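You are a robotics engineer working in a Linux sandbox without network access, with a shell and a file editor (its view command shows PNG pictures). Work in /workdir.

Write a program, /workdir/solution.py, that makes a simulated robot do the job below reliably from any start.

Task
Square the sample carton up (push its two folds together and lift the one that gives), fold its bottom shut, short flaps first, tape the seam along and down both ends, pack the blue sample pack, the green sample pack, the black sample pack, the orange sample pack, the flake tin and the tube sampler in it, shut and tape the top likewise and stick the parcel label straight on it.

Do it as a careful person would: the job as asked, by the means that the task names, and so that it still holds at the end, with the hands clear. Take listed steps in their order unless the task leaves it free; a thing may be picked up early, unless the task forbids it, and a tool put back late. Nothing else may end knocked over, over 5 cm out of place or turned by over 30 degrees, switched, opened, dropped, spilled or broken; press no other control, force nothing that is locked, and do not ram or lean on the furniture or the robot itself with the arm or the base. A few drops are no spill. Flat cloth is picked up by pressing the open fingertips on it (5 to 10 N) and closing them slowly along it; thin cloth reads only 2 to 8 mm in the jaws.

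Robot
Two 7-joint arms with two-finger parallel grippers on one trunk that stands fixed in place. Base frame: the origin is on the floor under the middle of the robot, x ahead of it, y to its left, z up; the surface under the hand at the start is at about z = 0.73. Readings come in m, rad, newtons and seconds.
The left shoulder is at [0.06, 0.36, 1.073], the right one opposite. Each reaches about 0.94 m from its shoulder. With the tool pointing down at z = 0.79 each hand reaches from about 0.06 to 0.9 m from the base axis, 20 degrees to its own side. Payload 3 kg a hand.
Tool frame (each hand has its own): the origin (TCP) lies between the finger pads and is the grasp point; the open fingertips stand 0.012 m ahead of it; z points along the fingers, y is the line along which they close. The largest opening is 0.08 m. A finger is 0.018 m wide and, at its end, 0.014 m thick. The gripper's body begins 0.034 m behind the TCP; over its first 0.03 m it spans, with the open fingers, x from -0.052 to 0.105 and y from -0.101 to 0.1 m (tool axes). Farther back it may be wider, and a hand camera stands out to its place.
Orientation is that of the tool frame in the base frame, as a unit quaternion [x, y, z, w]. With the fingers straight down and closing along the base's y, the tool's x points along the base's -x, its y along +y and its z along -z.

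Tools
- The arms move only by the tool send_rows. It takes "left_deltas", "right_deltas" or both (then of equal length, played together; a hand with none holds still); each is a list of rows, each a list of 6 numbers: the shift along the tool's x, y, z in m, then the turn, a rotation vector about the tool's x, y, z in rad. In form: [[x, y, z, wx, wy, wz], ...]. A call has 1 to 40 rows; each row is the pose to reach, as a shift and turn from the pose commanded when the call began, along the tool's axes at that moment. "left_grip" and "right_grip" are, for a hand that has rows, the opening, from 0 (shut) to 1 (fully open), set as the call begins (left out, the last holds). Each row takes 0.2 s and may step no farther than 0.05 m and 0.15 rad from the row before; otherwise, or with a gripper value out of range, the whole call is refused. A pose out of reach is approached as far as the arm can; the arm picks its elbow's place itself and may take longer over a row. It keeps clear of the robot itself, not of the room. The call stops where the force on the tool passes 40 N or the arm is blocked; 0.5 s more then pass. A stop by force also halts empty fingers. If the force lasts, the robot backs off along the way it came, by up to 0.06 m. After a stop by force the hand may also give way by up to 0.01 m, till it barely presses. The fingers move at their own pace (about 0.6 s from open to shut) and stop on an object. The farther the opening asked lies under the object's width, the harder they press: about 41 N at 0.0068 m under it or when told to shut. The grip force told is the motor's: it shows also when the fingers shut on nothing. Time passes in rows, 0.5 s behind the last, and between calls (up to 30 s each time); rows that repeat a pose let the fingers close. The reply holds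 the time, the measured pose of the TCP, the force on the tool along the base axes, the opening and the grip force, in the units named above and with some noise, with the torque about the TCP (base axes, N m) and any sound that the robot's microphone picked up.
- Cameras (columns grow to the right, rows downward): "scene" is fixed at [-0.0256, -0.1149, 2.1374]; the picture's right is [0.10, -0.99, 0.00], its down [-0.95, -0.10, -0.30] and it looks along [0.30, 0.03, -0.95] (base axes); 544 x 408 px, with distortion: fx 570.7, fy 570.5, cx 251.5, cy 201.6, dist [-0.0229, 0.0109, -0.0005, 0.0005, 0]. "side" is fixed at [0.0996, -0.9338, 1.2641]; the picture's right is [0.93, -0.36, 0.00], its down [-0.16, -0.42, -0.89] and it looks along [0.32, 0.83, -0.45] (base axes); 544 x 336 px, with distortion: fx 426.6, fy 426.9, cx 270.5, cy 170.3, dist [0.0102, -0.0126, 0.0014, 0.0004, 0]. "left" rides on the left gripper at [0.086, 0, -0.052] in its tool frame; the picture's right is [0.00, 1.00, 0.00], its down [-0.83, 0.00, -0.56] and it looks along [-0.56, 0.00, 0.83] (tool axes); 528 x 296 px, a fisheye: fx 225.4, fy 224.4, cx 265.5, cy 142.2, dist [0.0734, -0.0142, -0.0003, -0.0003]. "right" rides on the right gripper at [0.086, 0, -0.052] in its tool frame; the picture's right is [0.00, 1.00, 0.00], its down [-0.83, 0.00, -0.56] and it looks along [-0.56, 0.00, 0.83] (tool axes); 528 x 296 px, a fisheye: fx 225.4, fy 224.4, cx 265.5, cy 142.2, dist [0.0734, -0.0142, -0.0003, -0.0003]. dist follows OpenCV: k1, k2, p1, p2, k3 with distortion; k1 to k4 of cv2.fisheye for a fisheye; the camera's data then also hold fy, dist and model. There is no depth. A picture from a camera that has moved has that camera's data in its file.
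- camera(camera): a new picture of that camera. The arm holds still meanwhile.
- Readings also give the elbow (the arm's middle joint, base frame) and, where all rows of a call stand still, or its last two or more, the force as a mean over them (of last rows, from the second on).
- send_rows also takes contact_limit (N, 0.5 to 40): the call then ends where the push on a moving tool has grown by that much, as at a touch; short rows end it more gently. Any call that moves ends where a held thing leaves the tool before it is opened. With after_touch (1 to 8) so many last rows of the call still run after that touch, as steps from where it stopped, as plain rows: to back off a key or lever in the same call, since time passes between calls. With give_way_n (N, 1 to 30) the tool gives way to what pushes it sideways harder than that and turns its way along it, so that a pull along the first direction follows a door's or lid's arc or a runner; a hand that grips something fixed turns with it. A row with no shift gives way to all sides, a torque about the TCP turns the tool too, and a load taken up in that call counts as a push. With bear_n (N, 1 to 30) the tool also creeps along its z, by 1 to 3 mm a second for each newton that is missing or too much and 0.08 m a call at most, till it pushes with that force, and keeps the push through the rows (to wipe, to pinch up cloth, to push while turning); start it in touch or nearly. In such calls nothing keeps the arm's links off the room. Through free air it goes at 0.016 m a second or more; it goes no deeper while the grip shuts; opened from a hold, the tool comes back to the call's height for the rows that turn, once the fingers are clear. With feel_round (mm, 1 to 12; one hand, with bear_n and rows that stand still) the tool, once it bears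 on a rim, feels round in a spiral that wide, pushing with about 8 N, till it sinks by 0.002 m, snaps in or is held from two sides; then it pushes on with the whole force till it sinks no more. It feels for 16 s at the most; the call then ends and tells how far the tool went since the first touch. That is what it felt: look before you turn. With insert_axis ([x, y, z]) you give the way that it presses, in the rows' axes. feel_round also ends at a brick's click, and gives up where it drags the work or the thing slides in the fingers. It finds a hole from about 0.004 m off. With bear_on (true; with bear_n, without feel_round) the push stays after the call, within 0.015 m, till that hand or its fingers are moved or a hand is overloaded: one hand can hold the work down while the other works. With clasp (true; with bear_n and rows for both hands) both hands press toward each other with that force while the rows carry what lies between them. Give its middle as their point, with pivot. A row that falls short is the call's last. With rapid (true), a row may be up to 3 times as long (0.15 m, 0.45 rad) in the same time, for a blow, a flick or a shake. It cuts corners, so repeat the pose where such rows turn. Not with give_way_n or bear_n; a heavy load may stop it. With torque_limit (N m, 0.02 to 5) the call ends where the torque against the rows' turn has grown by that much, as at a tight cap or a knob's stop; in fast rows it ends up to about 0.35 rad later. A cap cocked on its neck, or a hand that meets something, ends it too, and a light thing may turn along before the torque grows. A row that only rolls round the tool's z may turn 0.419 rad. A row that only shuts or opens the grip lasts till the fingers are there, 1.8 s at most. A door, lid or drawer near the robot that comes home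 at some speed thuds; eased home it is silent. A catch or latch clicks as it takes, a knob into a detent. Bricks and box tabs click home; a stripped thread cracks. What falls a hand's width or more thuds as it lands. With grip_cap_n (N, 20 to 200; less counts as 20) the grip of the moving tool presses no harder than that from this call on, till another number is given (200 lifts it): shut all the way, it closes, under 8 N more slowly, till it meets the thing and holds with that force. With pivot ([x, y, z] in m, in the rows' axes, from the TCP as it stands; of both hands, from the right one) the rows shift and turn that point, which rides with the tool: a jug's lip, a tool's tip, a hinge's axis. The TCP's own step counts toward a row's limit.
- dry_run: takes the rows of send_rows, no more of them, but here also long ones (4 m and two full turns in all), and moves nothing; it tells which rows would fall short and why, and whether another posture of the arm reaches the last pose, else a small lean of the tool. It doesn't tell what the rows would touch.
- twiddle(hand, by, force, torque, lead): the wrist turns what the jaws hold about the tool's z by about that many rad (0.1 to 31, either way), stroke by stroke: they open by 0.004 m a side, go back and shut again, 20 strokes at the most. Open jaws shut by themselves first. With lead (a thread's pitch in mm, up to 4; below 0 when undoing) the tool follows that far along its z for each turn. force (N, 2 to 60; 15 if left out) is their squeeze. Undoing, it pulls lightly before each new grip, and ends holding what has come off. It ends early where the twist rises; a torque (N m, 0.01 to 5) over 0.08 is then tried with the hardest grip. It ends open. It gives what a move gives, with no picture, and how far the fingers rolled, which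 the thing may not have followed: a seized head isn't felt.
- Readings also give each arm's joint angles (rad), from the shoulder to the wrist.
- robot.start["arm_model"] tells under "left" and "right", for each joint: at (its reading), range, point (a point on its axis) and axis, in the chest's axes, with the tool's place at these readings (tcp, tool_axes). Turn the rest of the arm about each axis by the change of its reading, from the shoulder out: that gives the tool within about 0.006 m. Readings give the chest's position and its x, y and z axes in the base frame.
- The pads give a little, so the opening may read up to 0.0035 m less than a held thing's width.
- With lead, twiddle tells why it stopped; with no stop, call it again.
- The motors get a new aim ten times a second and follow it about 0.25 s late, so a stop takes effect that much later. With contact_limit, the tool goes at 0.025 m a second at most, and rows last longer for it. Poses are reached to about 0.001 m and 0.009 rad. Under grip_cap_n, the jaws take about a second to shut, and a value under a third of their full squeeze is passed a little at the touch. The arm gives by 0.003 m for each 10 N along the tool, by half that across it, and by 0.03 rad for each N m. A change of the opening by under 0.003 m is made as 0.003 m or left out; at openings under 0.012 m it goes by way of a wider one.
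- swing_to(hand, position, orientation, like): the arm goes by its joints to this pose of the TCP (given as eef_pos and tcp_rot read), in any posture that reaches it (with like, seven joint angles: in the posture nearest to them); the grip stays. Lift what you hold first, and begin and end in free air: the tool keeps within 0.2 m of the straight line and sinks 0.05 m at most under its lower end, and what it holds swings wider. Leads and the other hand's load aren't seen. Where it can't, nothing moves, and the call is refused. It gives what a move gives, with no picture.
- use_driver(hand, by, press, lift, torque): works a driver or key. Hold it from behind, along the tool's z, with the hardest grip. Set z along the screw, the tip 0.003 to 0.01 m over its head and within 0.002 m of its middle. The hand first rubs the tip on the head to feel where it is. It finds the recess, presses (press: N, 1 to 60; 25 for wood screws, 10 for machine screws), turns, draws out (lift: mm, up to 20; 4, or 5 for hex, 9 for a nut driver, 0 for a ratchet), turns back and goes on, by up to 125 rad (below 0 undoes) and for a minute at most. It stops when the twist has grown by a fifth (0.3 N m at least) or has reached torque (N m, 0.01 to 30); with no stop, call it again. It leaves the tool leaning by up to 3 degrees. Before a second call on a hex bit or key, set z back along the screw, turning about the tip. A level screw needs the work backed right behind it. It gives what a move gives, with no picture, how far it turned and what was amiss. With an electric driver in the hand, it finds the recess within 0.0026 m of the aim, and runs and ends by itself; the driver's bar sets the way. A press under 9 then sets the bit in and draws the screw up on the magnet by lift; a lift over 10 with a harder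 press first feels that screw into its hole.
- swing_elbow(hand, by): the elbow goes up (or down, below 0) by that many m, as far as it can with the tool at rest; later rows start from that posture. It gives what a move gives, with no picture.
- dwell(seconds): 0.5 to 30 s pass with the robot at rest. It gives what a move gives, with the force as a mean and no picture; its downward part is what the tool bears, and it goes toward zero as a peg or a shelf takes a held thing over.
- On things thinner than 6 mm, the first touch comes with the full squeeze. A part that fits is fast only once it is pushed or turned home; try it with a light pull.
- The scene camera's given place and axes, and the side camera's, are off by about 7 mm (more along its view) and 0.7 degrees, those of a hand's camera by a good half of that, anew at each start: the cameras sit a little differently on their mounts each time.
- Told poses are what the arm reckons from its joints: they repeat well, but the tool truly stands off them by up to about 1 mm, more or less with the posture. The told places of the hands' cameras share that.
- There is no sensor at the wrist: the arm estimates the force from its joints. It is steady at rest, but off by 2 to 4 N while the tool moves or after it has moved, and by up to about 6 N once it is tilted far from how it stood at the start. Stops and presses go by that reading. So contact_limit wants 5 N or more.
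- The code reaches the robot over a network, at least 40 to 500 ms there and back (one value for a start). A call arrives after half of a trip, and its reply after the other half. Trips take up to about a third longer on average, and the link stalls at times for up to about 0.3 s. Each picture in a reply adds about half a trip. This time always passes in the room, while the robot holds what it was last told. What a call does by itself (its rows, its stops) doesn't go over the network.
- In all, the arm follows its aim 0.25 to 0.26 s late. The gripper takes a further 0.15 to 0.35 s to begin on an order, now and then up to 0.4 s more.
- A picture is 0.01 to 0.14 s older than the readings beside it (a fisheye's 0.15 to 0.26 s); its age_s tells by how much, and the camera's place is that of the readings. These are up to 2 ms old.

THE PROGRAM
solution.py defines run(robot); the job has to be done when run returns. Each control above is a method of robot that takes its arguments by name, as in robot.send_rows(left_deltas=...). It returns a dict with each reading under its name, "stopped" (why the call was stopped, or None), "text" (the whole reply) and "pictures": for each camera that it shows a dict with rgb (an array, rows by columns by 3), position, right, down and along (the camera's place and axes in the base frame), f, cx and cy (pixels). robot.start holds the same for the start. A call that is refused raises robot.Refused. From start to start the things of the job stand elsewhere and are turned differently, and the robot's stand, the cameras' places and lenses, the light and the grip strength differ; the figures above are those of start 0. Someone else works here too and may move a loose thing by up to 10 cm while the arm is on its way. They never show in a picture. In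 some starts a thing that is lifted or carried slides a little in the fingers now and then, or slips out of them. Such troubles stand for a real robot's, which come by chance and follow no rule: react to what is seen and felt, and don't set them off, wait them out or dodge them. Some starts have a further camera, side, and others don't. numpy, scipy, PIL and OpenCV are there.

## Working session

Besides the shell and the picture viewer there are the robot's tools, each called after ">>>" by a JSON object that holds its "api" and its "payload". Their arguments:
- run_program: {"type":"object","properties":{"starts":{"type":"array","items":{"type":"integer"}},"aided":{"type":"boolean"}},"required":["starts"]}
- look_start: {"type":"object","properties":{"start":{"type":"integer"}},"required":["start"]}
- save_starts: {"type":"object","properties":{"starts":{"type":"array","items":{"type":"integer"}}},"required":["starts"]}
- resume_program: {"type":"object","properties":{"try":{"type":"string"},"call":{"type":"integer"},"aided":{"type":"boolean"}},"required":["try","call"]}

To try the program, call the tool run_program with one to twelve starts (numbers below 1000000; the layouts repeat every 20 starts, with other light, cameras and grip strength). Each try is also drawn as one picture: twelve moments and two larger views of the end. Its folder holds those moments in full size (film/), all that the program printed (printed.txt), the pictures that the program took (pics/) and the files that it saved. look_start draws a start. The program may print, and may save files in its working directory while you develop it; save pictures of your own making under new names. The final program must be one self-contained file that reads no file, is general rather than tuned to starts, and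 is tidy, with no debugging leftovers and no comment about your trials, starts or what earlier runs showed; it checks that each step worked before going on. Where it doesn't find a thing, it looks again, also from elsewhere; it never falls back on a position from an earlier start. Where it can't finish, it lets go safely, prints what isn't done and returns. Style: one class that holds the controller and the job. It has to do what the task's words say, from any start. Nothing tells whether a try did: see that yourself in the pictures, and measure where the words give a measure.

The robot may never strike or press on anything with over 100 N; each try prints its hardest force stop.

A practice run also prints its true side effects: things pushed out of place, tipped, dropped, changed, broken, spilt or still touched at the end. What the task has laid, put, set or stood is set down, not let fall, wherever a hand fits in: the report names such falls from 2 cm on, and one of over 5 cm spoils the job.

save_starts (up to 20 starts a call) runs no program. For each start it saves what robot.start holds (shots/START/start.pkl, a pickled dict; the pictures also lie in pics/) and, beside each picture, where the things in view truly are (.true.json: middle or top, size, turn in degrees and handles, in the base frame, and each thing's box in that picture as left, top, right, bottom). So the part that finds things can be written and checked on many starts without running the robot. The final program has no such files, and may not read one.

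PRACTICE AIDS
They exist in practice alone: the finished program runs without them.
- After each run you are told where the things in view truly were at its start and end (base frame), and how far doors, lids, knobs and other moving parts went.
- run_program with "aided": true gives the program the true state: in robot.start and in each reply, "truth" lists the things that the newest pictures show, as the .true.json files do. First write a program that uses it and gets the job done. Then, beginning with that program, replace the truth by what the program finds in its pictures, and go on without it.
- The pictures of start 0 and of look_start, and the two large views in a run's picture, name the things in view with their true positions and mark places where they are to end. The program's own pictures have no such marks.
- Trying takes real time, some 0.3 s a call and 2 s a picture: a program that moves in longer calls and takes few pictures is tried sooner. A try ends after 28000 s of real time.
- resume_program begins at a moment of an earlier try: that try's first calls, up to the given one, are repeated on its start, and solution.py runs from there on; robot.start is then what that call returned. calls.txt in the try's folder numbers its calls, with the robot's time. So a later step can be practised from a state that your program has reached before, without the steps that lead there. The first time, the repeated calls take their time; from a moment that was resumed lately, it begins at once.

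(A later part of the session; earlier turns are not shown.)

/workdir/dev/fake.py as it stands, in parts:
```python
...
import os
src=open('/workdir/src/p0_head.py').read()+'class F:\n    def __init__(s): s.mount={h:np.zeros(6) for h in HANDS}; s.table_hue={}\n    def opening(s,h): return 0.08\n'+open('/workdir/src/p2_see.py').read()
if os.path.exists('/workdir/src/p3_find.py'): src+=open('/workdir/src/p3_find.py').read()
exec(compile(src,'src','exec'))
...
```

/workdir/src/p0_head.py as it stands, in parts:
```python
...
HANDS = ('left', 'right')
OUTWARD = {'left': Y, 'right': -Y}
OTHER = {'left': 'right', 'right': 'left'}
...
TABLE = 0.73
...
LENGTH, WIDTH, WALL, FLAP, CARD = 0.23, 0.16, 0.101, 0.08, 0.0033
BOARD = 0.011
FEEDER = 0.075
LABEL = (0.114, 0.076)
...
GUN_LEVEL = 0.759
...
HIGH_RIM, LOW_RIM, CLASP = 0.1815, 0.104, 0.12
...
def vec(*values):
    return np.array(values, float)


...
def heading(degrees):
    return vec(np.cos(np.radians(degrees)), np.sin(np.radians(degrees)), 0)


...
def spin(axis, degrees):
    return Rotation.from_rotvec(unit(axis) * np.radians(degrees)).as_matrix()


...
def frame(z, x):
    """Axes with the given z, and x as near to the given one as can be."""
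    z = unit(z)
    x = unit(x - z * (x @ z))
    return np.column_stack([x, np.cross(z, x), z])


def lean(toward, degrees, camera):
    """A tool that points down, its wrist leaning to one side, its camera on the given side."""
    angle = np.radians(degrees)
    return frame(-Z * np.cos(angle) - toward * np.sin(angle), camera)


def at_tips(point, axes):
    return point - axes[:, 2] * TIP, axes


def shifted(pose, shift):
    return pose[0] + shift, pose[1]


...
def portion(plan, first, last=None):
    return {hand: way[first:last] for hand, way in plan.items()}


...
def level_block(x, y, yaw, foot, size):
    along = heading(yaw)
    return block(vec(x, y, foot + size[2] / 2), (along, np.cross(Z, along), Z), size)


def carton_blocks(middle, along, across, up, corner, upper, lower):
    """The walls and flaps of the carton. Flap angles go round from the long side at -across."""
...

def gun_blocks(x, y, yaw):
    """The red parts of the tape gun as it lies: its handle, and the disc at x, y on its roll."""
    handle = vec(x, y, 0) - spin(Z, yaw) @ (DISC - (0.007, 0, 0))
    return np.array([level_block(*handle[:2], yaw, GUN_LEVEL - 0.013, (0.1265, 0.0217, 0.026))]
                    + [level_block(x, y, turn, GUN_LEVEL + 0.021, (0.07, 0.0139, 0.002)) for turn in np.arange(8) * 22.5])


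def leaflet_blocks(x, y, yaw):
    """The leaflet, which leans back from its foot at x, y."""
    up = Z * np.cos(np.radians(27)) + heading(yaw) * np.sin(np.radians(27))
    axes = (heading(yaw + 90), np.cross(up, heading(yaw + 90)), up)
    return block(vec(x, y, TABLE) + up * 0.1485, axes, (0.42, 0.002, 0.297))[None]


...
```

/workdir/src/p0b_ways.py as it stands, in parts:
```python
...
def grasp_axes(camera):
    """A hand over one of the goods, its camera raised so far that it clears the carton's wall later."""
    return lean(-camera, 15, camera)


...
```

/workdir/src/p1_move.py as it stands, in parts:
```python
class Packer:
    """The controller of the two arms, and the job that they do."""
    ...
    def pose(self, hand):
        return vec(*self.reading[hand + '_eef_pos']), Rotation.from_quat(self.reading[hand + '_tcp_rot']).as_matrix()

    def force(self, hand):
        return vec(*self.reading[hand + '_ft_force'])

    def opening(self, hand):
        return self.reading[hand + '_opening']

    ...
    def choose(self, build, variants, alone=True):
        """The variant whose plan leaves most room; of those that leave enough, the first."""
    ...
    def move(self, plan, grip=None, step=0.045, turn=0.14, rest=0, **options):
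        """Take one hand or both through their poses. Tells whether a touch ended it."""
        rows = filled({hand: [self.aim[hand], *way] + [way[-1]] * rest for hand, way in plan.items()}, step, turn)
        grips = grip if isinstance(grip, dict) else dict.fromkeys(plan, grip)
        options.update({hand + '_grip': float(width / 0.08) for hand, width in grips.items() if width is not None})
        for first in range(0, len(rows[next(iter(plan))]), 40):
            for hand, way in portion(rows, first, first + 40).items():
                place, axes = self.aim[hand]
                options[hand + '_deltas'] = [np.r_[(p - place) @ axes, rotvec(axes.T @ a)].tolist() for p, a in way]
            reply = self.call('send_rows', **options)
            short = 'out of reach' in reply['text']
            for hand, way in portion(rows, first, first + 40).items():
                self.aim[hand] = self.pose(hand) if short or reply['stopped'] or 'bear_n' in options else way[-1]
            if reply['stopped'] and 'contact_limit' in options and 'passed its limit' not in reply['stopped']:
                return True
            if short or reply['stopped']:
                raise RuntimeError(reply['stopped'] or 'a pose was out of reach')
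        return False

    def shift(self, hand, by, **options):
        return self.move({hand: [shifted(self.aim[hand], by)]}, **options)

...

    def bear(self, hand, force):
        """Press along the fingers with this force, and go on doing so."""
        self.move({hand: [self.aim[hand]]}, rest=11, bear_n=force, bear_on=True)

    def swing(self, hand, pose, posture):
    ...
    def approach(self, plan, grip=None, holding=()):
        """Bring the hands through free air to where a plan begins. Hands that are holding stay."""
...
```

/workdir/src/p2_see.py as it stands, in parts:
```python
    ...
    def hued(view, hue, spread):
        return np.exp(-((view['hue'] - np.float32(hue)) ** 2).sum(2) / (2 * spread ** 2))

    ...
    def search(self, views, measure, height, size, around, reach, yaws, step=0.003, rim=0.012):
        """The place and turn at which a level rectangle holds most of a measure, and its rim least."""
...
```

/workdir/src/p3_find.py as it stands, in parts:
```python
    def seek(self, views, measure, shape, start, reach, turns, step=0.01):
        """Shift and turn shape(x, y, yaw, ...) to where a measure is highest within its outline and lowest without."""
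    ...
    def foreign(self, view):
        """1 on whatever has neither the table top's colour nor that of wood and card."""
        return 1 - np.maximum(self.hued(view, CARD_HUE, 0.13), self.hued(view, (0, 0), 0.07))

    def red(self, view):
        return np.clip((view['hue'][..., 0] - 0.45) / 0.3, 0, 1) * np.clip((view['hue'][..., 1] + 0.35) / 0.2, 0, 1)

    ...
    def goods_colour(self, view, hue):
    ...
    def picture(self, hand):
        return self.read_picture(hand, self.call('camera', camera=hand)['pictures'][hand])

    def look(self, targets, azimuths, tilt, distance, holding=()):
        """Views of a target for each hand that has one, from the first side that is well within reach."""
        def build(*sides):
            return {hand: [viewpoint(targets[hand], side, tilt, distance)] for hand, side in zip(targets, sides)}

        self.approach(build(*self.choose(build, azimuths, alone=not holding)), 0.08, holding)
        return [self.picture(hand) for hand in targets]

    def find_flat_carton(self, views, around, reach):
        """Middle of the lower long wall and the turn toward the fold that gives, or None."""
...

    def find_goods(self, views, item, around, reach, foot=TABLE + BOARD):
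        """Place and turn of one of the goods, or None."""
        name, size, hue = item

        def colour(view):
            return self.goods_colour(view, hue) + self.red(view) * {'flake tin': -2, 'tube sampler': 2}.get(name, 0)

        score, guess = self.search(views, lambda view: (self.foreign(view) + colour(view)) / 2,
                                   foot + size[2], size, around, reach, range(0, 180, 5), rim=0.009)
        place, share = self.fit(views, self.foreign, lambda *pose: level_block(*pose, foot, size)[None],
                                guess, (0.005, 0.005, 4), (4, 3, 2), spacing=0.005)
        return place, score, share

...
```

View /workdir/shots/4/pics/000_scene.png

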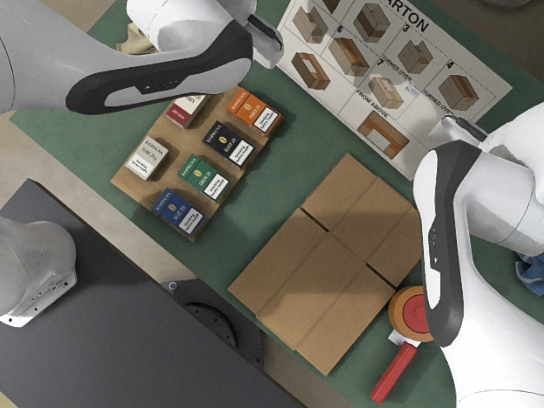

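```bash
cd /workdir; python3 - <<'EOF'
import re
p=open('src/p0_head.py').read()
p=p.replace('''def gun_blocks(x, y, yaw):''','''def standing_carton(rim, x, y, yaw, corner, *flaps):
    along = heading(yaw)
    lower = [0 if rim == HIGH_RIM else 90] * 4
    return carton_blocks(vec(x, y, TABLE + rim - WALL / 2), along, np.cross(Z, along), Z, corner, flaps, lower)


def flat_blocks(foot, size):
    """The shape of a box of this size that lies at x, y with some turn."""
    return lambda x, y, yaw: level_block(x, y, yaw, foot, size)[None]


def gun_blocks(x, y, yaw):''')
p=p.replace("BOARD = 0.011\n","BOARD = (0.33, 0.22, 0.011)\n")
open('src/p0_head.py','w').write(p)

p=open('src/p0b_ways.py').read()
p='''def squaring_plan(lying, aside, pusher):
    """One hand stands at the fold that stays. The other pushes the fold that gives, and leads it up as it rises."""
    root, along = vec(*lying[:2], TABLE), heading(lying[2])
    across, stop = np.cross(Z, along), -LENGTH / 2 - 0.015
    steps = [(LENGTH / 2 + WIDTH + 0.015, height, height, 1, 1) for height in (0.12, 0.025, 0)]
    for angle in (5, 10, 15, 22, 30, 40, 50, 60, 70, 80, 86, 92):
        sine, cosine = np.sin(np.radians(angle)), np.cos(np.radians(angle))
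        # The steep wall slides along the body of the hand that stands, which moves the carton on.
        hinge = stop + max(0.011, 0.052 + (CARD - 0.061 * cosine) / sine)
        steps.append((hinge + LENGTH + WIDTH * cosine + 0.012, max(WIDTH * sine - 0.038, 0.05 * sine), 0,
                      np.interp(angle, (25, 50), (1, 0)), np.interp(angle, (15, 35), (1, 0))))
    plan = {hand: [] for hand in HANDS}
    for ahead, height, lift, off, tilt in steps:
        plan[pusher].append(at_tips(root + along * ahead + across * aside * off + Z * (height + 0.0055),
                                    lean(across * np.sign(aside), 15 * tilt, along)))
        plan[OTHER[pusher]].append(at_tips(root + along * stop + across * np.clip(aside / 2, -0.02, 0.02) * off
                                           + Z * (lift + 0.002), frame(-Z, -along)))
    return plan


def overbending_way(lying, angles):
    """A hand whose fingertips stand on the lying carton follows its upper wall through these corner angles."""
    root, along = vec(*lying[:2], TABLE + 2 * CARD), heading(lying[2])
    return [at_tips(root - along * 0.07 + (along * np.cos(angle) + Z * np.sin(angle)) * WIDTH, frame(-Z, -along))
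            for angle in np.radians(angles)]


'''+p
open('src/p0b_ways.py','w').write(p)

p=open('src/p1_move.py').read()
p=p.replace("""if reply['stopped'] and 'contact_limit' in options and 'passed its limit' not in reply['stopped']:""","""if 'as much as was asked' in (reply['stopped'] or ''):""")
open('src/p1_move.py','w').write(p)

p=open('src/p3_find.py').read()
i=p.index('    def find_goods')
p=p[:i]+'''    def refit(self, views, measure, shape, guess, spread, least, **options):
        """Fit a shape where it is expected and, if it is not there, wherever it may have been moved. None if nowhere."""
        values, share = self.fit(views, measure, shape, guess, spread, **options)
        if share < least + 0.15:
            moved = self.seek(views, measure, shape, guess, 0.13, range(-24, 25, 6))
            values, share = max((values, share), self.fit(views, measure, shape, moved, spread, **options), key=lambda f: f[1])
        self.note('refit', values, share)
        return values if share > least else None

    def find_board(self, views, around):
        def covered(view):
            return 1 - self.hued(view, (0, 0), 0.1)

        guess = self.search(views, covered, TABLE + BOARD[2], BOARD, around, 0.15, range(0, 180, 3), 0.005, 0.015)[1]
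        return self.fit(views, covered, flat_blocks(TABLE, BOARD), guess, (0.005, 0.005, 3), (5, 3, 2))[0]

    def find_goods(self, views, item, around, reach, foot=TABLE + BOARD[2]):
        """Place and turn of one of the goods, or None."""
        name, size, hue = item

        def colour(view):
            return self.goods_colour(view, hue) + self.red(view) * {'flake tin': -2, 'tube sampler': 2}.get(name, 0)

        score, guess = self.search(views, lambda view: (self.foreign(view) + colour(view)) / 2,
                                   foot + size[2], size, around, reach, range(0, 180, 5), rim=0.009)
        place, share = self.fit(views, self.foreign, flat_blocks(foot, size), guess, (0.005, 0.005, 4), (4, 3, 2), 0.005)
        self.note(name, place, score, share)
        return place if score > 0.3 and share > 0.4 else None

    def find_gun(self, views, around, reach):
        """Place of the red disc on the tape gun's roll and the gun's turn, or None."""
        score, guess = self.search(views, self.red, GUN_LEVEL + 0.023, (0.055, 0.055), around, reach, (0,), rim=0.02)
        guess = self.seek(views, self.red, gun_blocks, guess, 0.005, range(-180, 180, 6), 0.005)
        place, share = self.fit(views, self.red, gun_blocks, guess, (0.01, 0.01, 5), (6, 4, 3, 2), 0.006)
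        self.note('gun', place, score, share)
        return place if score > 0.4 and share > 0.4 else None

    def find_label(self, views, around, reach):
        """Place of the label's middle on its feeder and its turn, or None."""
        score, guess = self.search(views, self.white, TABLE + FEEDER, LABEL, around, reach, range(-45, 46, 3))
        place, share = self.fit(views, self.white, flat_blocks(TABLE + FEEDER, (*LABEL, 0.0004)), guess,
                                (0.005, 0.005, 4), (4, 3, 2), 0.005)
        self.note('label', place, score, share)
        return place if score > 0.4 and share > 0.4 else None

    def find_leaflet(self, views, around):
        guess = self.seek(views, self.white, leaflet_blocks, vec(*around[:2], 0), 0.15, range(-20, 21, 4), 0.0125)
        return self.fit(views, self.white, leaflet_blocks, guess, (0.02, 0.02, 5), (6, 4, 3), 0.015)[0]

    def note(self, *items):
        pass
'''
open('src/p3_find.py','w').write(p)

p=open('src/p4_job.py').read()
p=p.replace('''
    # ------------------------------------------------------------------ the job
''','')
open('src/p5_station.py','w').write(p)
EOF
cat > src/p4_job.py <<'EOF'

    # ------------------------------------------------------------------ surveying

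    def survey(self):
        """Find the flat carton, fit the hand cameras' seats on its outline, and find what stands around it."""
        for ahead in (0.47, 0.38, 0.58):
            self.approach({hand: [(vec(ahead, 0, 1.23) + OUTWARD[hand] * 0.22, grasp_axes(-X))] for hand in HANDS}, 0.08)
            above = [self.picture(hand) for hand in HANDS]
            guess = self.find_flat_carton(above, vec(ahead + 0.08, -0.05), 0.3)
            if guess is not None:
                middle = vec(*guess[:2], TABLE) + heading(guess[2]) * WIDTH / 2
                views = self.look({hand: middle + OUTWARD[hand] * 0.27 for hand in HANDS}, [(180, 180), (150, 210)], 0, 0.3)
                views += self.look(dict.fromkeys(HANDS, middle), [(100, 265), (125, 235)], 0, 0.42)
                self.lying, share = self.fit(views, self.brown, lying_carton, guess, (0.02, 0.02, 5, 0.01),
                                             (9, 6, 4, 3, 2, 2), calibrate=True)
                self.note('flat', self.lying, share, self.mount)
                self.places = {'board': self.find_board(above[:1] + views[:1], middle + Y * 0.3),
                               'gun': self.find_gun(views[1::2], middle - Y * 0.25, 0.2),
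                               'label': self.find_label(above[1:] + views[1:2], middle - Y * 0.42, 0.2)}
                if share > 0.6 and all(place is not None for place in self.places.values()):
                    self.places['leaflet'] = self.find_leaflet(above, vec(self.places['board'][0] + 0.225, middle[1] + 0.05))
                    self.note(self.places)
                    return self.mark_things()
        raise RuntimeError('the things of the job were not all found')

    def mark_things(self):
        """Put blocks round the things that the arms have to keep clear of."""
        gun, label = self.places['gun'], self.places['label']
        self.things.update(
            board=flat_blocks(TABLE, (*BOARD[:2], 0.04))(*self.places['board']),
            gun=np.array([level_block(*gun[:2], gun[2] + turn, TABLE, (0.102, 0.06, 0.055)) for turn in (0, 60, 120)]
                         + [level_block(*(gun - spin(Z, gun[2]) @ (0.04, 0.026, 0))[:2], gun[2], TABLE, (0.3, 0.04, 0.045))]),
            feeder=flat_blocks(TABLE, (0.14, 0.12, FEEDER))(*(label + heading(label[2]) * 0.02)),
            leaflet=leaflet_blocks(*self.places['leaflet']))

    def view_carton(self, shape, guess, spread):
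        """Look at the carton from both sides, and from others if it is not made out. Gives the shape's values."""
        sides = [(120, 240), (90, 270), (150, 210), (60, 300)]
        for attempt in range(3):
            middle = shape(*guess)[:, 0].mean(0)
            views = self.look(dict.fromkeys(HANDS, middle), sides[attempt:], 0, 0.38 + 0.03 * attempt)
            values = self.refit(views, self.brown, shape, guess, spread, 0.45, reaches=(10, 6, 4, 3, 2))
            if values is not None:
                return values
        raise RuntimeError('the carton was not found')

    # ------------------------------------------------------------------ setting the carton up

    def square_up(self):
        """Push the folds together, lead the rising one upright, and bend the creases on till the carton stays square."""
        root, along = vec(*self.lying[:2], TABLE), heading(self.lying[2])
        roll = (vec(*self.places['gun'][:2], TABLE) - root) @ np.cross(Z, along)
        aside = np.clip(roll - np.copysign(0.065, roll), -0.055, 0.055)
        aside = np.copysign(max(abs(aside), 0.001), -roll) if abs(roll) < 0.066 else -np.sign(roll) * 0.001
        pusher, = self.choose(lambda hand: squaring_plan(self.lying, aside, hand), zip(HANDS[::-1]))
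        stop, plan = OTHER[pusher], squaring_plan(self.lying, aside, pusher)
        self.approach(plan, {pusher: 0, stop: 0.064})
        self.move(portion(plan, 1, 2), rest=1)
        if self.move(portion(plan, 2, 3), step=0.006, contact_limit=7):
            raise RuntimeError('something lies beside a fold')
        self.move(portion(plan, 3, 6), step=0.002, rest=2)
        self.move(portion(plan, 6), step=0.008)
        self.bear(pusher, 12)
        self.lying[:2] += along[:2] * ((plan[pusher][-1][0] - root) @ along - LENGTH / 2 - 0.007)
        top, = overbending_way(self.lying, [92])
        self.move({stop: [shifted(self.aim[stop], -along * 0.01), shifted(top, Z * 0.03 - along * 0.11), shifted(top, Z * 0.03)]})
        self.move({stop: [shifted(top, Z * 0.004)]}, step=0.01)
        self.bear(stop, 10)
        self.move({pusher: [shifted(self.aim[pusher], Z * 0.01 + along * 0.01), shifted(self.aim[pusher], Z * 0.12 + along * 0.06)]})
        self.overbend(stop, 92)

    def overbend(self, hand, corner):
        way = overbending_way(self.lying, np.linspace(corner, 139, 8))
        way = [shifted(pose, self.aim[hand][0] - way[0][0]) for pose in way]
        self.move({hand: way}, step=0.008, rest=4, bear_n=10)
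        self.move({hand: [shifted(pose, self.aim[hand][0] - way[-1][0]) for pose in way[::-1]]}, step=0.01, bear_n=5)
        self.shift(hand, Z * 0.06)
        self.lying = self.view_carton(lying_carton, vec(*self.lying[:3], 88), (0.01, 0.01, 4, 8))
EOF
cat > dev/harness.py <<'EOF'


import base64, os, pickle, time, traceback
np.set_printoptions(precision=4, suppress=True, linewidth=220)


class Dev(Packer):
    count = 0

    def note(self, *items):
        with open('log.txt', 'a') as f:
            print(*[round(float(i), 3) if isinstance(i, (float, np.floating)) else i for i in items], file=f)

    def call(self, control, **a):
        try:
            reply = Packer.call(self, control, **a)
        except self.robot.Refused as e:
            self.note('   REFUSED', control, e)
            raise
        self.count += 1
        import sys
        f, names = sys._getframe(1), []
        while f and f.f_code.co_name not in ('run', 'attempt') and len(names) < 3:
            if f.f_code.co_name not in ('move', 'shift', '<listcomp>'): names.append(f.f_code.co_name)
            f = f.f_back
        odd = [l for l in reply.get('text', '').split('\n') if l and not l.startswith(('t:', 'left_', 'right_', 'chest', 'taken', 'right joints', 'left joints', 'truth', 'stops so far'))]
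        hands = [h for h in HANDS if h + '_deltas' in a or a.get('hand') == h]
        self.note('#%d %.0fs %s %s' % (self.count, self.reading['t'], '<'.join(names), a.get('camera', '')),
                  *['%s p%s F%s o%.4f' % (h[0], self.pose(h)[0].round(4), self.force(h).round(1), self.opening(h)) for h in hands], ' / '.join(odd)[:170])
        if control == 'camera':
            self.shots = getattr(self, 'shots', []) + [dict(n=self.count, name=a['camera'], pic=reply['pictures'][a['camera']], opening={h: self.opening(h) for h in HANDS},
                                                            truth=reply.get('truth'), mount=dict(self.mount), hue=dict(self.table_hue))]
            pickle.dump(self.shots[-1], open('shot%03d.pkl' % self.count, 'wb')); self.shots = []
        T = {t['name']: t for t in reply.get('truth') or []}
        ang = ' '.join('%s=%.0f' % (''.join(w[:2] if w in ('bottom', 'back') else w[0] for w in n.split()[2:]), t['now']) for n, t in sorted(T.items()) if 'now' in t)
        if ang != getattr(self, 'ang', '') or control == 'camera' and ang:
            c = T.get('sample carton', {})
            self.note('      T', ang, c.get('centre'), c.get('yaw'), c.get('tilt'), 'in', T.get('sample carton inside', {}).get('top'))
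        self.ang = ang
        return reply


def run(robot):
    job = Dev(robot) if STATE is None else Dev.__new__(Dev)
    if STATE is not None:
        job.__dict__.update(pickle.loads(base64.b64decode(STATE)))
        job.robot = robot
    for name in STEPS:
        t0 = time.process_time()
        job.note('==== ' + name)
        try:
            exec(name if name.startswith('job') else 'job.' + name, dict(globals(), job=job))
        except Exception:
            job.note(traceback.format_exc()); print('FAILED in', name, traceback.format_exc()[-600:])
            break
        state = {k: v for k, v in job.__dict__.items() if k != 'robot'}
        state['reading'] = {k: v for k, v in job.reading.items() if k not in ('pictures', 'truth')}
        pickle.dump(state, open('state%03d.pkl' % job.count, 'wb'))
        print(name[:40], 'done: call', job.count, 't=%.0f' % job.reading['t'], 'cpu %.1f' % (time.process_time() - t0))
EOF
cat > dev/build.py <<'EOF'
#!/usr/bin/env python3
# build.py [-r TRY CALL] step step ...   (no steps: final program)
import sys,os,base64,py_compile
a=sys.argv[1:]; state=None
if a and a[0]=='-r':
    state=base64.b64encode(open('/workdir/runs/%s/state%03d.pkl'%(a[1],int(a[2])),'rb').read()).decode(); a=a[3:]
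src=''.join(open('/workdir/src/'+f).read() for f in sorted(os.listdir('/workdir/src')) if f.endswith('.py'))
src+=open('/workdir/dev/harness.py').read()+'\n\nSTEPS = %r\nSTATE = %r\n'%([s if '(' in s or s.startswith('job') else s+'()' for s in a],state)
open('/workdir/solution.py','w').write(src); py_compile.compile('/workdir/solution.py',doraise=True)
EOF
chmod +x dev/build.py; dev/build.py survey square_up
```

```text
(no output)
```

```bash
cd /workdir; python3 - <<'EOF'
p=open('src/p4_job.py').read()
i=p.index("        aside = np.clip(roll - np"); j=p.index("        pusher, = self.choose")
p=p[:i]+"        aside = np.copysign(np.clip(0.065 - abs(roll), 0.001, 0.055), -roll)\n"+p[j:]
open('src/p4_job.py','w').write(p)
EOF
dev/build.py survey square_up
```

```text
(no output)
```

>>> {"api": "run_program", "payload": {"starts": [6], "aided": true}}

```text
start 6: the program ran to its end; ended at 53 s after 31 calls; force stops 0; side effects: none; picture: runs/041_start6/film.png
truly, at the start (base frame, m): sample carton middle [0.462, -0.043, 0.732], turned -86.0 degrees; sample pack middle [0.351, 0.16, 0.752], turned 0.0 degrees; sample carton inside top [0.417, -0.046, 0.813], turned -86.0 degrees; sample pack middle [0.439, 0.16, 0.752], turned 0.0 degrees; sample pack middle [0.527, 0.16, 0.752], turned 0.0 degrees; sample pack middle [0.615, 0.16, 0.752], turned 0.0 degrees; flake tin middle [0.402, 0.282, 0.753], turned -90.0 degrees; tube sampler middle [0.552, 0.282, 0.757], turned -90.0 degrees; parcel label middle [0.527, -0.57, 0.805], turned -89.0 degrees; sample board middle [0.482, 0.212, 0.735], turned -90.0 degrees; sample carton back top flap middle [0.564, -0.196, 0.741], turned to 0.1 degrees (shut 90.0, open 0.0); sample carton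 back wall middle [0.473, -0.202, 0.741], turned to 178.0 degrees (shut 90.0, open 0.0); red tape gun middle [0.509, -0.404, 0.759], turned -8.0 degrees; sample carton right wall middle [0.475, -0.237, 0.735], turned to 2.0 degrees (shut 90.0, open 0.0); muslin middle [0.663, 0.44, 0.752], its own corners [[0.67, 0.476, 0.731], [0.763, 0.472, 0.75], [0.599, 0.44, 0.772], [0.529, 0.456, 0.735]], 20% lying open; sample carton back bottom flap middle [0.382, -0.209, 0.741], turned to 0.1 degrees (shut 90.0, open 0.0)
truly, at the end (base frame, m): sample pack middle [0.35, 0.171, 0.752], turned 0.0 degrees; sample carton inside top [0.416, -0.021, 0.813], turned -86.0 degrees; sample pack middle [0.437, 0.173, 0.752], turned 0.0 degrees; sample pack middle [0.525, 0.173, 0.752], turned 0.0 degrees; sample pack middle [0.613, 0.172, 0.752], turned 0.0 degrees; flake tin middle [0.401, 0.293, 0.753], turned -90.0 degrees; tube sampler middle [0.551, 0.293, 0.757], turned -90.0 degrees; parcel label middle [0.527, -0.57, 0.805], turned -89.0 degrees; sample carton left top flap middle [0.546, 0.022, 0.738], turned to 0.1 degrees (shut 90.0, open 0.0); sample carton back top flap middle [0.562, -0.173, 0.741], turned to 0.1 degrees (shut 90.0, open 0.0); sample carton back wall middle [0.471, -0.178, 0.741], turned to 178.0 degrees (shut 90.0, open 0.0); sample carton right wall middle [0.473, -0.214, 0.735], turned to 2.0 degrees (shut 90.0, open 0.0); sample carton left wall middle [0.458, 0.016, 0.738], turned to 2.0 degrees (shut 90.0, open 0.0); sample carton front top flap middle [0.552, -0.013, 0.732], turned to 0.1 degrees (shut 90.0, open 0.0); red tape gun middle [0.509, -0.404, 0.759], turned -8.0 degrees; carton leaflet middle [0.827, 0.007, 0.863], turned -85.0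 degrees
truly, parts that move: sample carton back top flap turns from 90 (shut) to 0 (open) degrees: 0.1 at the start, 0.1 to 0.1 on the way, 0.1 at the end; sample carton back wall turns from 90 (shut) to 0 (open) degrees: 178 at the start, 178 to 178 on the way, 178 at the end; sample carton right wall turns from 90 (shut) to 0 (open) degrees: 2 at the start, 2 to 2 on the way, 2 at the end; sample carton back bottom flap turns from 90 (shut) to 0 (open) degrees: 0.1 at the start, 0.1 to 0.1 on the way, 0.1 at the end; sample carton right bottom flap turns from 90 (shut) to 0 (open) degrees: -0.1 at the start, -0.1 to -0 on the way, -0 at the end; sample carton left bottom flap turns from 90 (shut) to 0 (open) degrees: 0.1 at the start, 0.1 to 0.1 on the way, 0.1 at the end; sample carton left wall turns from 90 (shut) to 0 (open) degrees: 2 at the start, 2 to 2 on the way, 2 at the end; sample carton left top flap turns from 90 (shut) to 0 (open) degrees: 0.1 at the start, 0.1 to 0.1 on the way, 0.1 at the end
survey() done: call 9 t=8 cpu 1.9
FAILED in square_up() ob))
    ~~~~^^^^^^^^^^^^^^^^^^^^^^^^^^^^^^^^^^^^^^^^^^^^^^^^^^^^^^^^^^^^^^^^^^^^^^^^^^^^^
  File "<string>", line 1, in <module>
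  File "solution.py", line 891, in square_up
    self.overbend(stop, 92)
    ~~~~~~~~~~~~~^^^^^^^^^^
  File "solution.py", line 899, in overbend
    self.lying = self.view_carton(lying_carton, vec(*self.lying[:3], 88), (0.01, 0.01, 4, 8))
                 ~~~~~~~~~~~~~~~~^^^^^^^^^^^^^^^^^^^^^^^^^^^^^^^^^^^^^^^^^^^^^^^^^^^^^^^^^^^^
  File "solution.py", line 867, in view_carton
    raise RuntimeError('the carton was not found')
RuntimeError: the carton was not found
```

```bash
cd /workdir; cut -c1-200 runs/041_start6/log.txt | grep -v "^      T" | head -48
```

```text
==== survey()
#1 2s glide<approach<survey  l p[0.4697 0.2211 1.2301] F[-0.6  0.1  0.8] o0.0800 r p[ 0.4696 -0.2199  1.2297] F[-0.2  0.9  1.8] o0.0800 
#2 2s picture<survey<<module> left 
#3 2s picture<survey<<module> right 
#4 5s glide<approach<look  l p[0.3922 0.1841 0.9273] F[-0.4  0.   0.4] o0.0800 r p[ 0.3904 -0.4344  0.9275] F[ 0.3 -1.3  2.6] o0.0800 
#5 5s picture<look<survey left 
#6 5s picture<look<survey right 
#7 8s glide<approach<look  l p[0.438  0.0223 1.0263] F[-2.2 -0.1 -0.8] o0.0800 r p[ 0.4513 -0.2728  1.024 ] F[-0.8 -1.2  1.1] o0.0800 
#8 8s picture<look<survey left 
#9 8s picture<look<survey right 
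flat [  0.46    -0.0428 -86.4739   2.0004] 1.0 {'left': array([-0.0001, -0.0051, -0.0024, -0.0038, -0.0032,  0.0059]), 'right': array([-0.0004, -0.004 ,  0.0015, -0.0046, -0.0011,  0.0125])}
gun [ 0.542  -0.4014 -7.5444] 0.842 0.84
label [ 0.5188 -0.5696  0.821 ] 0.859 0.913
{'board': array([ 0.4811,  0.2121, -0.0023]), 'gun': array([ 0.542 , -0.4014, -7.5444]), 'label': array([ 0.5188, -0.5696,  0.821 ]), 'leaflet': array([ 0.7313, -0.0021,  4.0271])}
==== square_up()
#10 12s glide<approach<square_up  l p[0.4495 0.0871 0.8633] F[-0.3 -1.2  0.2] o0.0639 r p[ 0.4685 -0.3336  0.8671] F[-0.5  0.2  2.3] o0.0000 
#11 13s square_up<<module>  l p[0.4494 0.087  0.7694] F[-0.1 -1.5  1.6] o0.0639 r p[ 0.4705 -0.3322  0.7721] F[-1.2 -0.7  2.5] o0.0000 
#12 15s square_up<<module>  l p[0.4493 0.0868 0.7443] F[-0.7 -0.5  0.8] o0.0639 r p[ 0.4702 -0.3321  0.7474] F[-0.6 -0.5  2.1] o0.0000 
#13 18s square_up<<module>  l p[0.4492 0.0867 0.7445] F[-1.4 -0.6 -0.2] o0.0639 r p[ 0.4693 -0.3199  0.7605] F[ 0.8 -0.7  2.3] o0.0000 
#14 24s square_up<<module>  l p[0.4515 0.0873 0.7443] F[-0.6 -1.  -0.6] o0.0639 r p[ 0.47   -0.2064  0.8701] F[ 0.2 -0.9  1.5] o0.0000 
#15 27s bear<square_up<<module>  r p[ 0.47   -0.2063  0.829 ] F[-1.  -0.9  2. ] o0.0000 
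#16 29s square_up<<module>  l p[ 0.4583 -0.01    0.9388] F[-0.7 -0.7  0.4] o0.0639 
#17 30s square_up<<module>  l p[ 0.4581 -0.0097  0.9128] F[-1.5 -1.3 -0.4] o0.0639 
#18 33s bear<square_up<<module>  l p[ 0.4574 -0.0097  0.8667] F[-1.4 -0.1  0.1] o0.0639 
#19 35s square_up<<module>  r p[ 0.4737 -0.2666  0.9339] F[-1.  -1.2  0.8] o0.0000 
#20 41s overbend<square_up<<module>  l p[0.4529 0.1018 0.7492] F[ 3.1 -8.6 10.6] o0.0642 
#21 44s overbend<square_up<<module>  l p[ 0.4583 -0.0096  0.7697] F[-0.5  0.7  0.3] o0.0639 
#22 45s overbend<square_up<<module>  l p[ 0.4586 -0.0093  0.8289] F[-0.4 -0.9 -0.4] o0.0639 
#23 48s glide<approach<look  l p[0.3997 0.0229 1.0756] F[-0.9 -1.   0.3] o0.0800 r p[ 0.3995 -0.1972  1.0603] F[-1.1  0.9  1.8] o0.0800 
#24 48s picture<look<view_carton left 
#25 48s picture<look<view_carton right 
refit [  0.4718  -0.1833 -86.8405  92.964 ] 0.271
#26 50s glide<approach<look  l p[0.4628 0.057  1.1005] F[-0.8 -0.2 -1.1] o0.0800 r p[ 0.462  -0.2321  1.1005] F[-1.9 -1.4  0.5] o0.0800 
#27 50s picture<look<view_carton left 
#28 50s picture<look<view_carton right 
refit [  0.4121  -0.1799 -86.2485  87.5204] 0.276
#29 53s glide<approach<look  l p[0.5437 0.0516 1.1263] F[-0.2 -0.6 -0.1] o0.0800 r p[ 0.5436 -0.2252  1.1261] F[ 0.2 -1.   1.5] o0.0800 
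#30 53s picture<look<view_carton left 
#31 53s picture<look<view_carton right 
refit [  0.4619  -0.0215 -86.1925  87.5632] 0.398
Traceback (most recent call last):
  File "solution.py", line 984, in run
    exec(name if name.startswith('job') else 'job.' + name, dict(globals(), job=job))
    ~~~~^^^^^^^^^^^^^^^^^^^^^^^^^^^^^^^^^^^^^^^^^^^^^^^^^^^^^^^^^^^^^^^^^^^^^^^^^^^^^
  File "<string>", line 1, in <module>
  File "solution.py", line 891, in square_up
    self.overbend(stop, 92)
    ~~~~~~~~~~~~~^^^^^^^^^^
```

View /workdir/runs/041_start6/film.png

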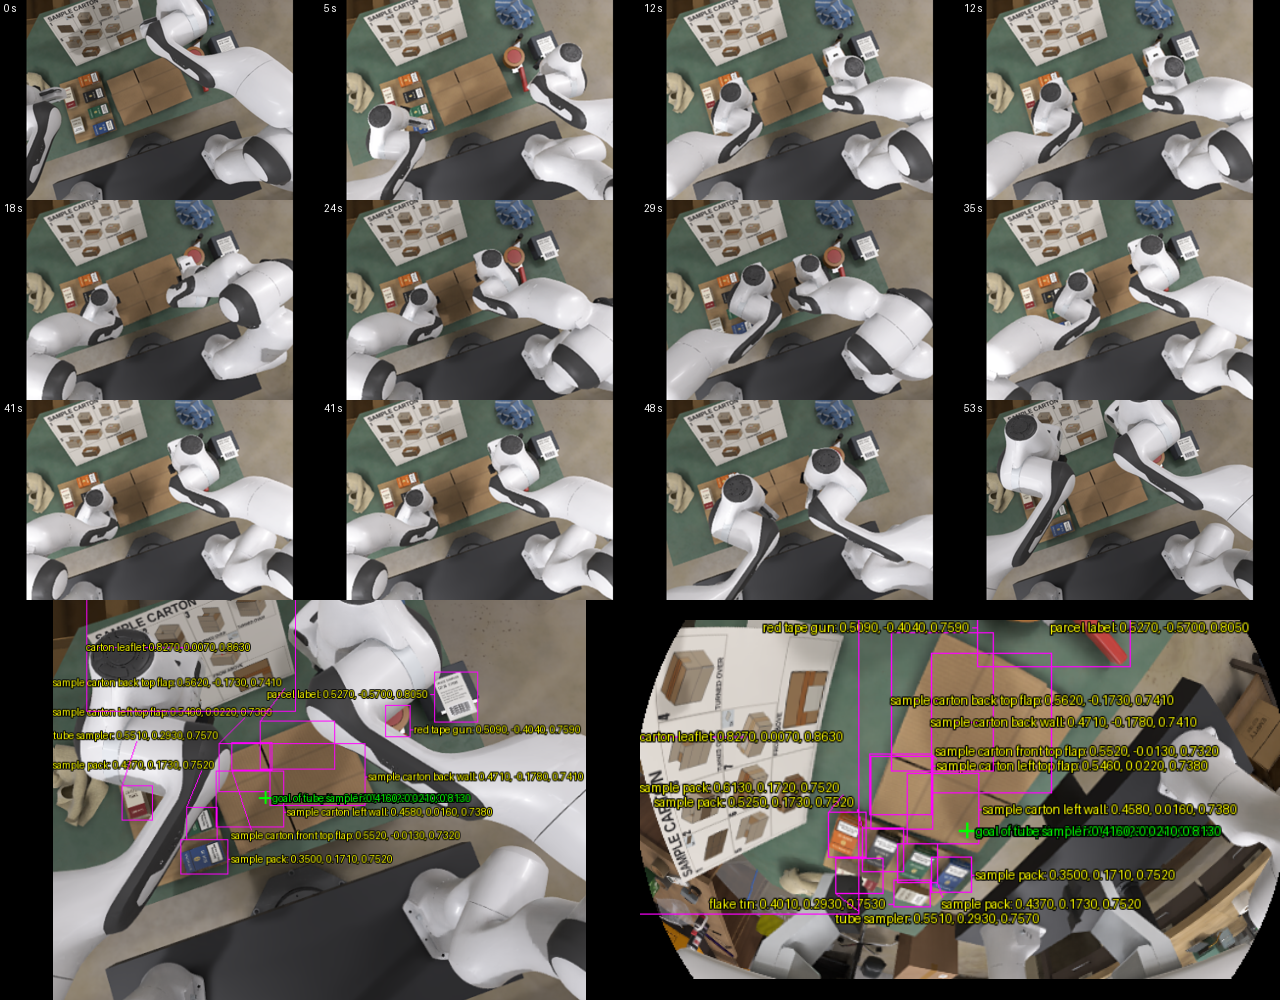

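```bash
cd /workdir; python3 - <<'EOF'
p=open('src/p0b_ways.py').read()
p=p.replace("for angle in (5, 10, 15, 22, 30, 40, 50, 60, 70, 80, 86, 92):","for angle in (16, 22, 30, 40, 50, 60, 70, 80, 86, 92):")
p=p.replace("max(WIDTH * sine - 0.038, 0.05 * sine), 0,","max(WIDTH * sine - 0.044, 0), 0,")
p=p.replace("np.interp(angle, (15, 35), (1, 0))","np.interp(angle, (16, 30), (1, 0))")
open('src/p0b_ways.py','w').write(p)
p=open('src/p4_job.py').read()
p=p.replace("""        self.move(portion(plan, 3, 6), step=0.002, rest=2)
        self.move(portion(plan, 6), step=0.008)""","""        for k in range(6): self.move({h: [(self.aim[h][0] + (plan[h][3][0] - self.aim[h][0]) / (6 - k), plan[h][3][1])] for h in plan}, step=0.002, rest=2)
        self.move(portion(plan, 4, 8), step=0.008)
        self.move(portion(plan, 8), step=0.008)""")
open('src/p4_job.py','w').write(p)
p=open('src/p1_move.py').read()
p=p.replace('''    def bear(self, hand, force):
        """Press along the fingers with this force, and go on doing so."""
        self.move({hand: [self.aim[hand]]}, rest=11, bear_n=force, bear_on=True)
''','''    def bear(self, hand, force, within=0.022):
        """Press along the fingers with this force, on what must lie so near, and go on doing so."""
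        start = self.aim[hand][0]
        self.move({hand: [self.aim[hand]]}, rest=11, bear_n=force, bear_on=True)
        if np.linalg.norm(self.aim[hand][0] - start) > within:
            raise RuntimeError('the carton was not under the hand')
''')
open('src/p1_move.py','w').write(p)
EOF
dev/build.py -r 041_start6 9 square_up; cat > dev/lg.sh <<'EOF'
#!/bin/bash
d=$(ls -d /workdir/runs/* | tail -${1:-1} | head -1); echo $d; sed -e 's/<<module>//' -e 's/  */ /g' $d/log.txt | cut -c1-${2:-190}
EOF
chmod +x dev/lg.sh
```

```text
(no output)
```

>>> {"api": "resume_program", "payload": {"try": "041_start6", "call": 9, "aided": true}}

```text
start 6: the program ran to its end; ended at 31 s after 12 calls; force stops 0; side effects: none; picture: runs/042_start6/film.png
truly, at the start (base frame, m): sample carton middle [0.462, -0.043, 0.732], turned -86.0 degrees; sample pack middle [0.351, 0.16, 0.752], turned 0.0 degrees; sample carton inside top [0.417, -0.046, 0.813], turned -86.0 degrees; sample pack middle [0.439, 0.16, 0.752], turned 0.0 degrees; sample pack middle [0.527, 0.16, 0.752], turned 0.0 degrees; sample pack middle [0.615, 0.16, 0.752], turned 0.0 degrees; flake tin middle [0.402, 0.282, 0.753], turned -90.0 degrees; tube sampler middle [0.552, 0.282, 0.757], turned -90.0 degrees; parcel label middle [0.527, -0.57, 0.805], turned -89.0 degrees; sample board middle [0.482, 0.212, 0.735], turned -90.0 degrees; sample carton back top flap middle [0.564, -0.196, 0.741], turned to 0.1 degrees (shut 90.0, open 0.0); sample carton back wall middle [0.473, -0.202, 0.741], turned to 178.0 degrees (shut 90.0, open 0.0); red tape gun middle [0.509, -0.404, 0.759], turned -8.0 degrees; sample carton right wall middle [0.475, -0.237, 0.735], turned to 2.0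 degrees (shut 90.0, open 0.0); muslin middle [0.663, 0.44, 0.752], its own corners [[0.67, 0.476, 0.731], [0.763, 0.472, 0.75], [0.599, 0.44, 0.772], [0.529, 0.456, 0.735]], 20% lying open; sample carton back bottom flap middle [0.382, -0.209, 0.741], turned to 0.1 degrees (shut 90.0, open 0.0)
truly, at the end (base frame, m): sample carton middle [0.462, -0.037, 0.732], turned -86.0 degrees; sample pack middle [0.351, 0.16, 0.752], turned 0.0 degrees; sample carton inside top [0.418, -0.04, 0.813], turned -86.0 degrees; sample pack middle [0.439, 0.16, 0.752], turned 0.0 degrees; sample pack middle [0.527, 0.16, 0.752], turned 0.0 degrees; sample pack middle [0.615, 0.16, 0.752], turned 0.0 degrees; flake tin middle [0.402, 0.282, 0.753], turned -90.0 degrees; tube sampler middle [0.552, 0.282, 0.757], turned -90.0 degrees; parcel label middle [0.527, -0.57, 0.805], turned -89.0 degrees; sample carton back wall middle [0.472, -0.197, 0.741], turned to 178.0 degrees (shut 90.0, open 0.0); sample carton right wall middle [0.474, -0.232, 0.735], turned to 2.0 degrees (shut 90.0, open 0.0); sample carton left wall middle [0.46, -0.002, 0.738], turned to 2.0 degrees (shut 90.0, open 0.0); sample carton back bottom flap middle [0.381, -0.203, 0.741], turned to 0.1 degrees (shut 90.0, open 0.0); sample carton back top flap middle [0.563, -0.191, 0.741], turned to 0.1 degrees (shut 90.0, open 0.0); sample carton left bottom flap middle [0.373, -0.008, 0.738], turned to 0.1 degrees (shut 90.0, open 0.0); sample carton right bottom flap middle [0.387, -0.237, 0.735], turned to -0.0 degrees (shut 90.0, open 0.0)
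truly, parts that move: sample carton back top flap turns from 90 (shut) to 0 (open) degrees: 0.1 at the start, 0.1 to 0.1 on the way, 0.1 at the end; sample carton back wall turns from 90 (shut) to 0 (open) degrees: 178 at the start, 178 to 178 on the way, 178 at the end; sample carton right wall turns from 90 (shut) to 0 (open) degrees: 2 at the start, 2 to 2 on the way, 2 at the end; sample carton back bottom flap turns from 90 (shut) to 0 (open) degrees: 0.1 at the start, 0.1 to 0.1 on the way, 0.1 at the end; sample carton right bottom flap turns from 90 (shut) to 0 (open) degrees: -0.1 at the start, -0.1 to -0 on the way, -0 at the end; sample carton left bottom flap turns from 90 (shut) to 0 (open) degrees: 0.1 at the start, 0.1 to 0.1 on the way, 0.1 at the end; sample carton left wall turns from 90 (shut) to 0 (open) degrees: 2 at the start, 2 to 2 on the way, 2 at the end; sample carton left top flap turns from 90 (shut) to 0 (open) degrees: 0.1 at the start, 0.1 to 0.1 on the way, 0.1 at the end
FAILED in square_up() Traceback (most recent call last):
  File "solution.py", line 988, in run
    exec(name if name.startswith('job') else 'job.' + name, dict(globals(), job=job))
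    ~~~~^^^^^^^^^^^^^^^^^^^^^^^^^^^^^^^^^^^^^^^^^^^^^^^^^^^^^^^^^^^^^^^^^^^^^^^^^^^^^
  File "<string>", line 1, in <module>
  File "solution.py", line 888, in square_up
    self.bear(pusher, 12)
    ~~~~~~~~~^^^^^^^^^^^^
  File "solution.py", line 490, in bear
    raise RuntimeError('the carton was not under the hand')
RuntimeError: the carton was not under the hand
```

```bash
cd /workdir; dev/lg.sh
```

```text
/workdir/runs/042_start6
==== square_up()
#10 10s glide<approach<square_up l p[0.4489 0.0871 0.8646] F[-1.3 -0.3 0.4] o0.0639 r p[ 0.468 -0.3326 0.8676] F[-0.1 -0.6 2. ] o0.0000 
 T baw=178 lbof=0 lw=2 rbof=-0 rw=2 [0.462, -0.043, 0.732] -86.0 0 in [0.417, -0.046, 0.813]
#11 12s square_up l p[0.4497 0.0868 0.7684] F[0.5 0. 0.4] o0.0639 r p[ 0.471 -0.3334 0.772 ] F[0.5 0.2 2. ] o0.0000 
 T lbof=0 ltf=0 lw=2 rbof=-0 rw=2 [0.462, -0.043, 0.732] -86.0 0 in [0.417, -0.046, 0.813]
#12 13s square_up l p[0.4494 0.0863 0.7433] F[-0.5 -1.2 1.7] o0.0639 r p[ 0.4705 -0.3342 0.7464] F[-0.8 -0.2 2.3] o0.0000 
#13 14s square_up l p[0.4495 0.0864 0.743 ] F[ 0.5 -1.1 1. ] o0.0639 r p[ 0.4706 -0.3319 0.7468] F[-1.7 -1.2 1.5] o0.0000 
 T baw=178 lbof=0 lw=2 rbof=-0 rw=2 [0.462, -0.043, 0.732] -86.0 0 in [0.417, -0.046, 0.813]
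#14 16s square_up l p[0.4495 0.0864 0.743 ] F[ 0.6 -1.2 1.1] o0.0639 r p[ 0.4715 -0.3298 0.7465] F[-2.3 -1.6 1.7] o0.0000 
#15 17s square_up l p[0.4495 0.0864 0.743 ] F[ 0.7 -1.1 1.1] o0.0639 r p[ 0.4709 -0.3274 0.7466] F[-0.6 -1.5 1.2] o0.0000 
#16 19s square_up l p[0.4495 0.0863 0.743 ] F[ 0.7 -1.2 1. ] o0.0639 r p[ 0.4705 -0.3255 0.7467] F[-0.7 -2.1 1.9] o0.0000 
#17 20s square_up l p[0.4495 0.0863 0.743 ] F[ 0.6 -1.2 1. ] o0.0639 r p[ 0.4703 -0.323 0.7465] F[-0.5 -0.8 1.2] o0.0000 
 T baw=178 lbof=0 ltf=0 lw=2 rbof=-0 rw=2 [0.462, -0.04, 0.732] -86.0 0 in [0.417, -0.043, 0.813]
#18 21s square_up l p[0.4495 0.0864 0.743 ] F[ 0.7 -1.1 0.9] o0.0639 r p[ 0.4701 -0.3207 0.7466] F[-0.1 -0.4 1.7] o0.0000 
#19 25s square_up l p[0.4525 0.0864 0.7434] F[ 0.4 -0.1 -0.4] o0.0639 r p[ 0.4753 -0.2692 0.8255] F[-0.1 -0.3 0.9] o0.0000 
#20 28s square_up l p[0.4523 0.0864 0.7434] F[ 0.6 -0.6 -0.5] o0.0639 r p[ 0.4713 -0.2068 0.862 ] F[-0.8 -2. 1.3] o0.0000 
 T babof=0 baw=178 lbof=0 ltf=0 lw=2 rw=2 [0.462, -0.037, 0.732] -86.0 0 in [0.418, -0.04, 0.813]
#21 31s bear<square_up r p[ 0.4714 -0.2072 0.8203] F[-0.5 -2. 0.9] o0.0000 
 T babof=0 batf=0 baw=178 lbof=0 lw=2 rbof=-0 rw=2 [0.462, -0.037, 0.732] -86.0 0 in [0.418, -0.04, 0.813]
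Traceback (most recent call last):
 File "solution.py", line 988, in run
 exec(name if name.startswith('job') else 'job.' + name, dict(globals(), job=job))
 ~~~~^^^^^^^^^^^^^^^^^^^^^^^^^^^^^^^^^^^^^^^^^^^^^^^^^^^^^^^^^^^^^^^^^^^^^^^^^^^^^
 File "<string>", line 1, in <module>
 File "solution.py", line 888, in square_up
 self.bear(pusher, 12)
 ~~~~~~~~~^^^^^^^^^^^^
 File "solution.py", line 490, in bear
 raise RuntimeError('the carton was not under the hand')
RuntimeError: the carton was not under the hand
```

```bash
cd /workdir; python3 - <<'EOF'
p=open('src/p0b_ways.py').read()
p=p.replace("max(0.011, 0.052","max(0.008, 0.052")
p=p.replace("WIDTH * cosine + 0.012,","WIDTH * cosine + 0.008 + CARD * sine,")
p=p.replace("-LENGTH / 2 - 0.015\n","-LENGTH / 2 - 0.0135\n").replace("WIDTH + 0.015, height","WIDTH + 0.014, height")
open('src/p0b_ways.py','w').write(p)
p=open('src/p4_job.py').read()
p=p.replace("        for k in range(6): self.move({h: [(self.aim[h][0] + (plan[h][3][0] - self.aim[h][0]) / (6 - k)","        self.move({h: [((plan[h][2][0] + plan[h][3][0]) / 2, plan[h][3][1])] for h in plan}, step=0.002)\n        for k in range(4): self.move({h: [(self.aim[h][0] + (plan[h][3][0] - self.aim[h][0]) / (4 - k)")
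open('src/p4_job.py','w').write(p)
p=open('dev/harness.py').read()
p=p.replace("job.note(traceback.format_exc()); print('FAILED in', name, traceback.format_exc()[-600:])","e = sys.exc_info(); print('FAILED in', name, repr(e[1]), [(f.name, f.lineno) for f in traceback.extract_tb(e[2])][2:]); job.note('FAILED', repr(e[1]))")
p=p.replace("import base64, os,","import base64, os, sys,").replace("        import sys\n","")
p=p.replace("""        ang = ' '.join('%s=%.0f' % (''.join(w[:2] if w in ('bottom', 'back') else w[0] for w in n.split()[2:]), t['now']) for n, t in sorted(T.items()) if 'now' in t)
        if ang != getattr(self, 'ang', '') or control == 'camera' and ang:
            c = T.get('sample carton', {})
            self.note('      T', ang, c.get('centre'), c.get('yaw'), c.get('tilt'), 'in', T.get('sample carton inside', {}).get('top'))
        self.ang = ang
""","""        old = getattr(self, 'ang', None); old = old if isinstance(old, dict) else {}
        ang = {''.join(w[0].upper() if w in ('bottom', 'top') else w[0] for w in n.split()[2:4]): round(t['now']) for n, t in sorted(T.items()) if 'now' in t and 'carton' in n}
        if 'sample carton' in T: ang['c'] = '%s,%s,%s' % (T['sample carton']['centre'], T['sample carton']['yaw'], T['sample carton']['tilt'])
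        if 'sample carton inside' in T: ang['in'] = T['sample carton inside']['top']
        new = {k: v for k, v in ang.items() if old.get(k) != v and k != 'bw'}
        if new: self.note('      T', *['%s=%s' % (k, str(v).replace(' ', '')) for k, v in new.items()])
        self.ang = {**old, **ang}
""")
open('dev/harness.py','w').write(p)
EOF
dev/build.py -r 041_start6 9 square_up
```

```text
(no output)
```

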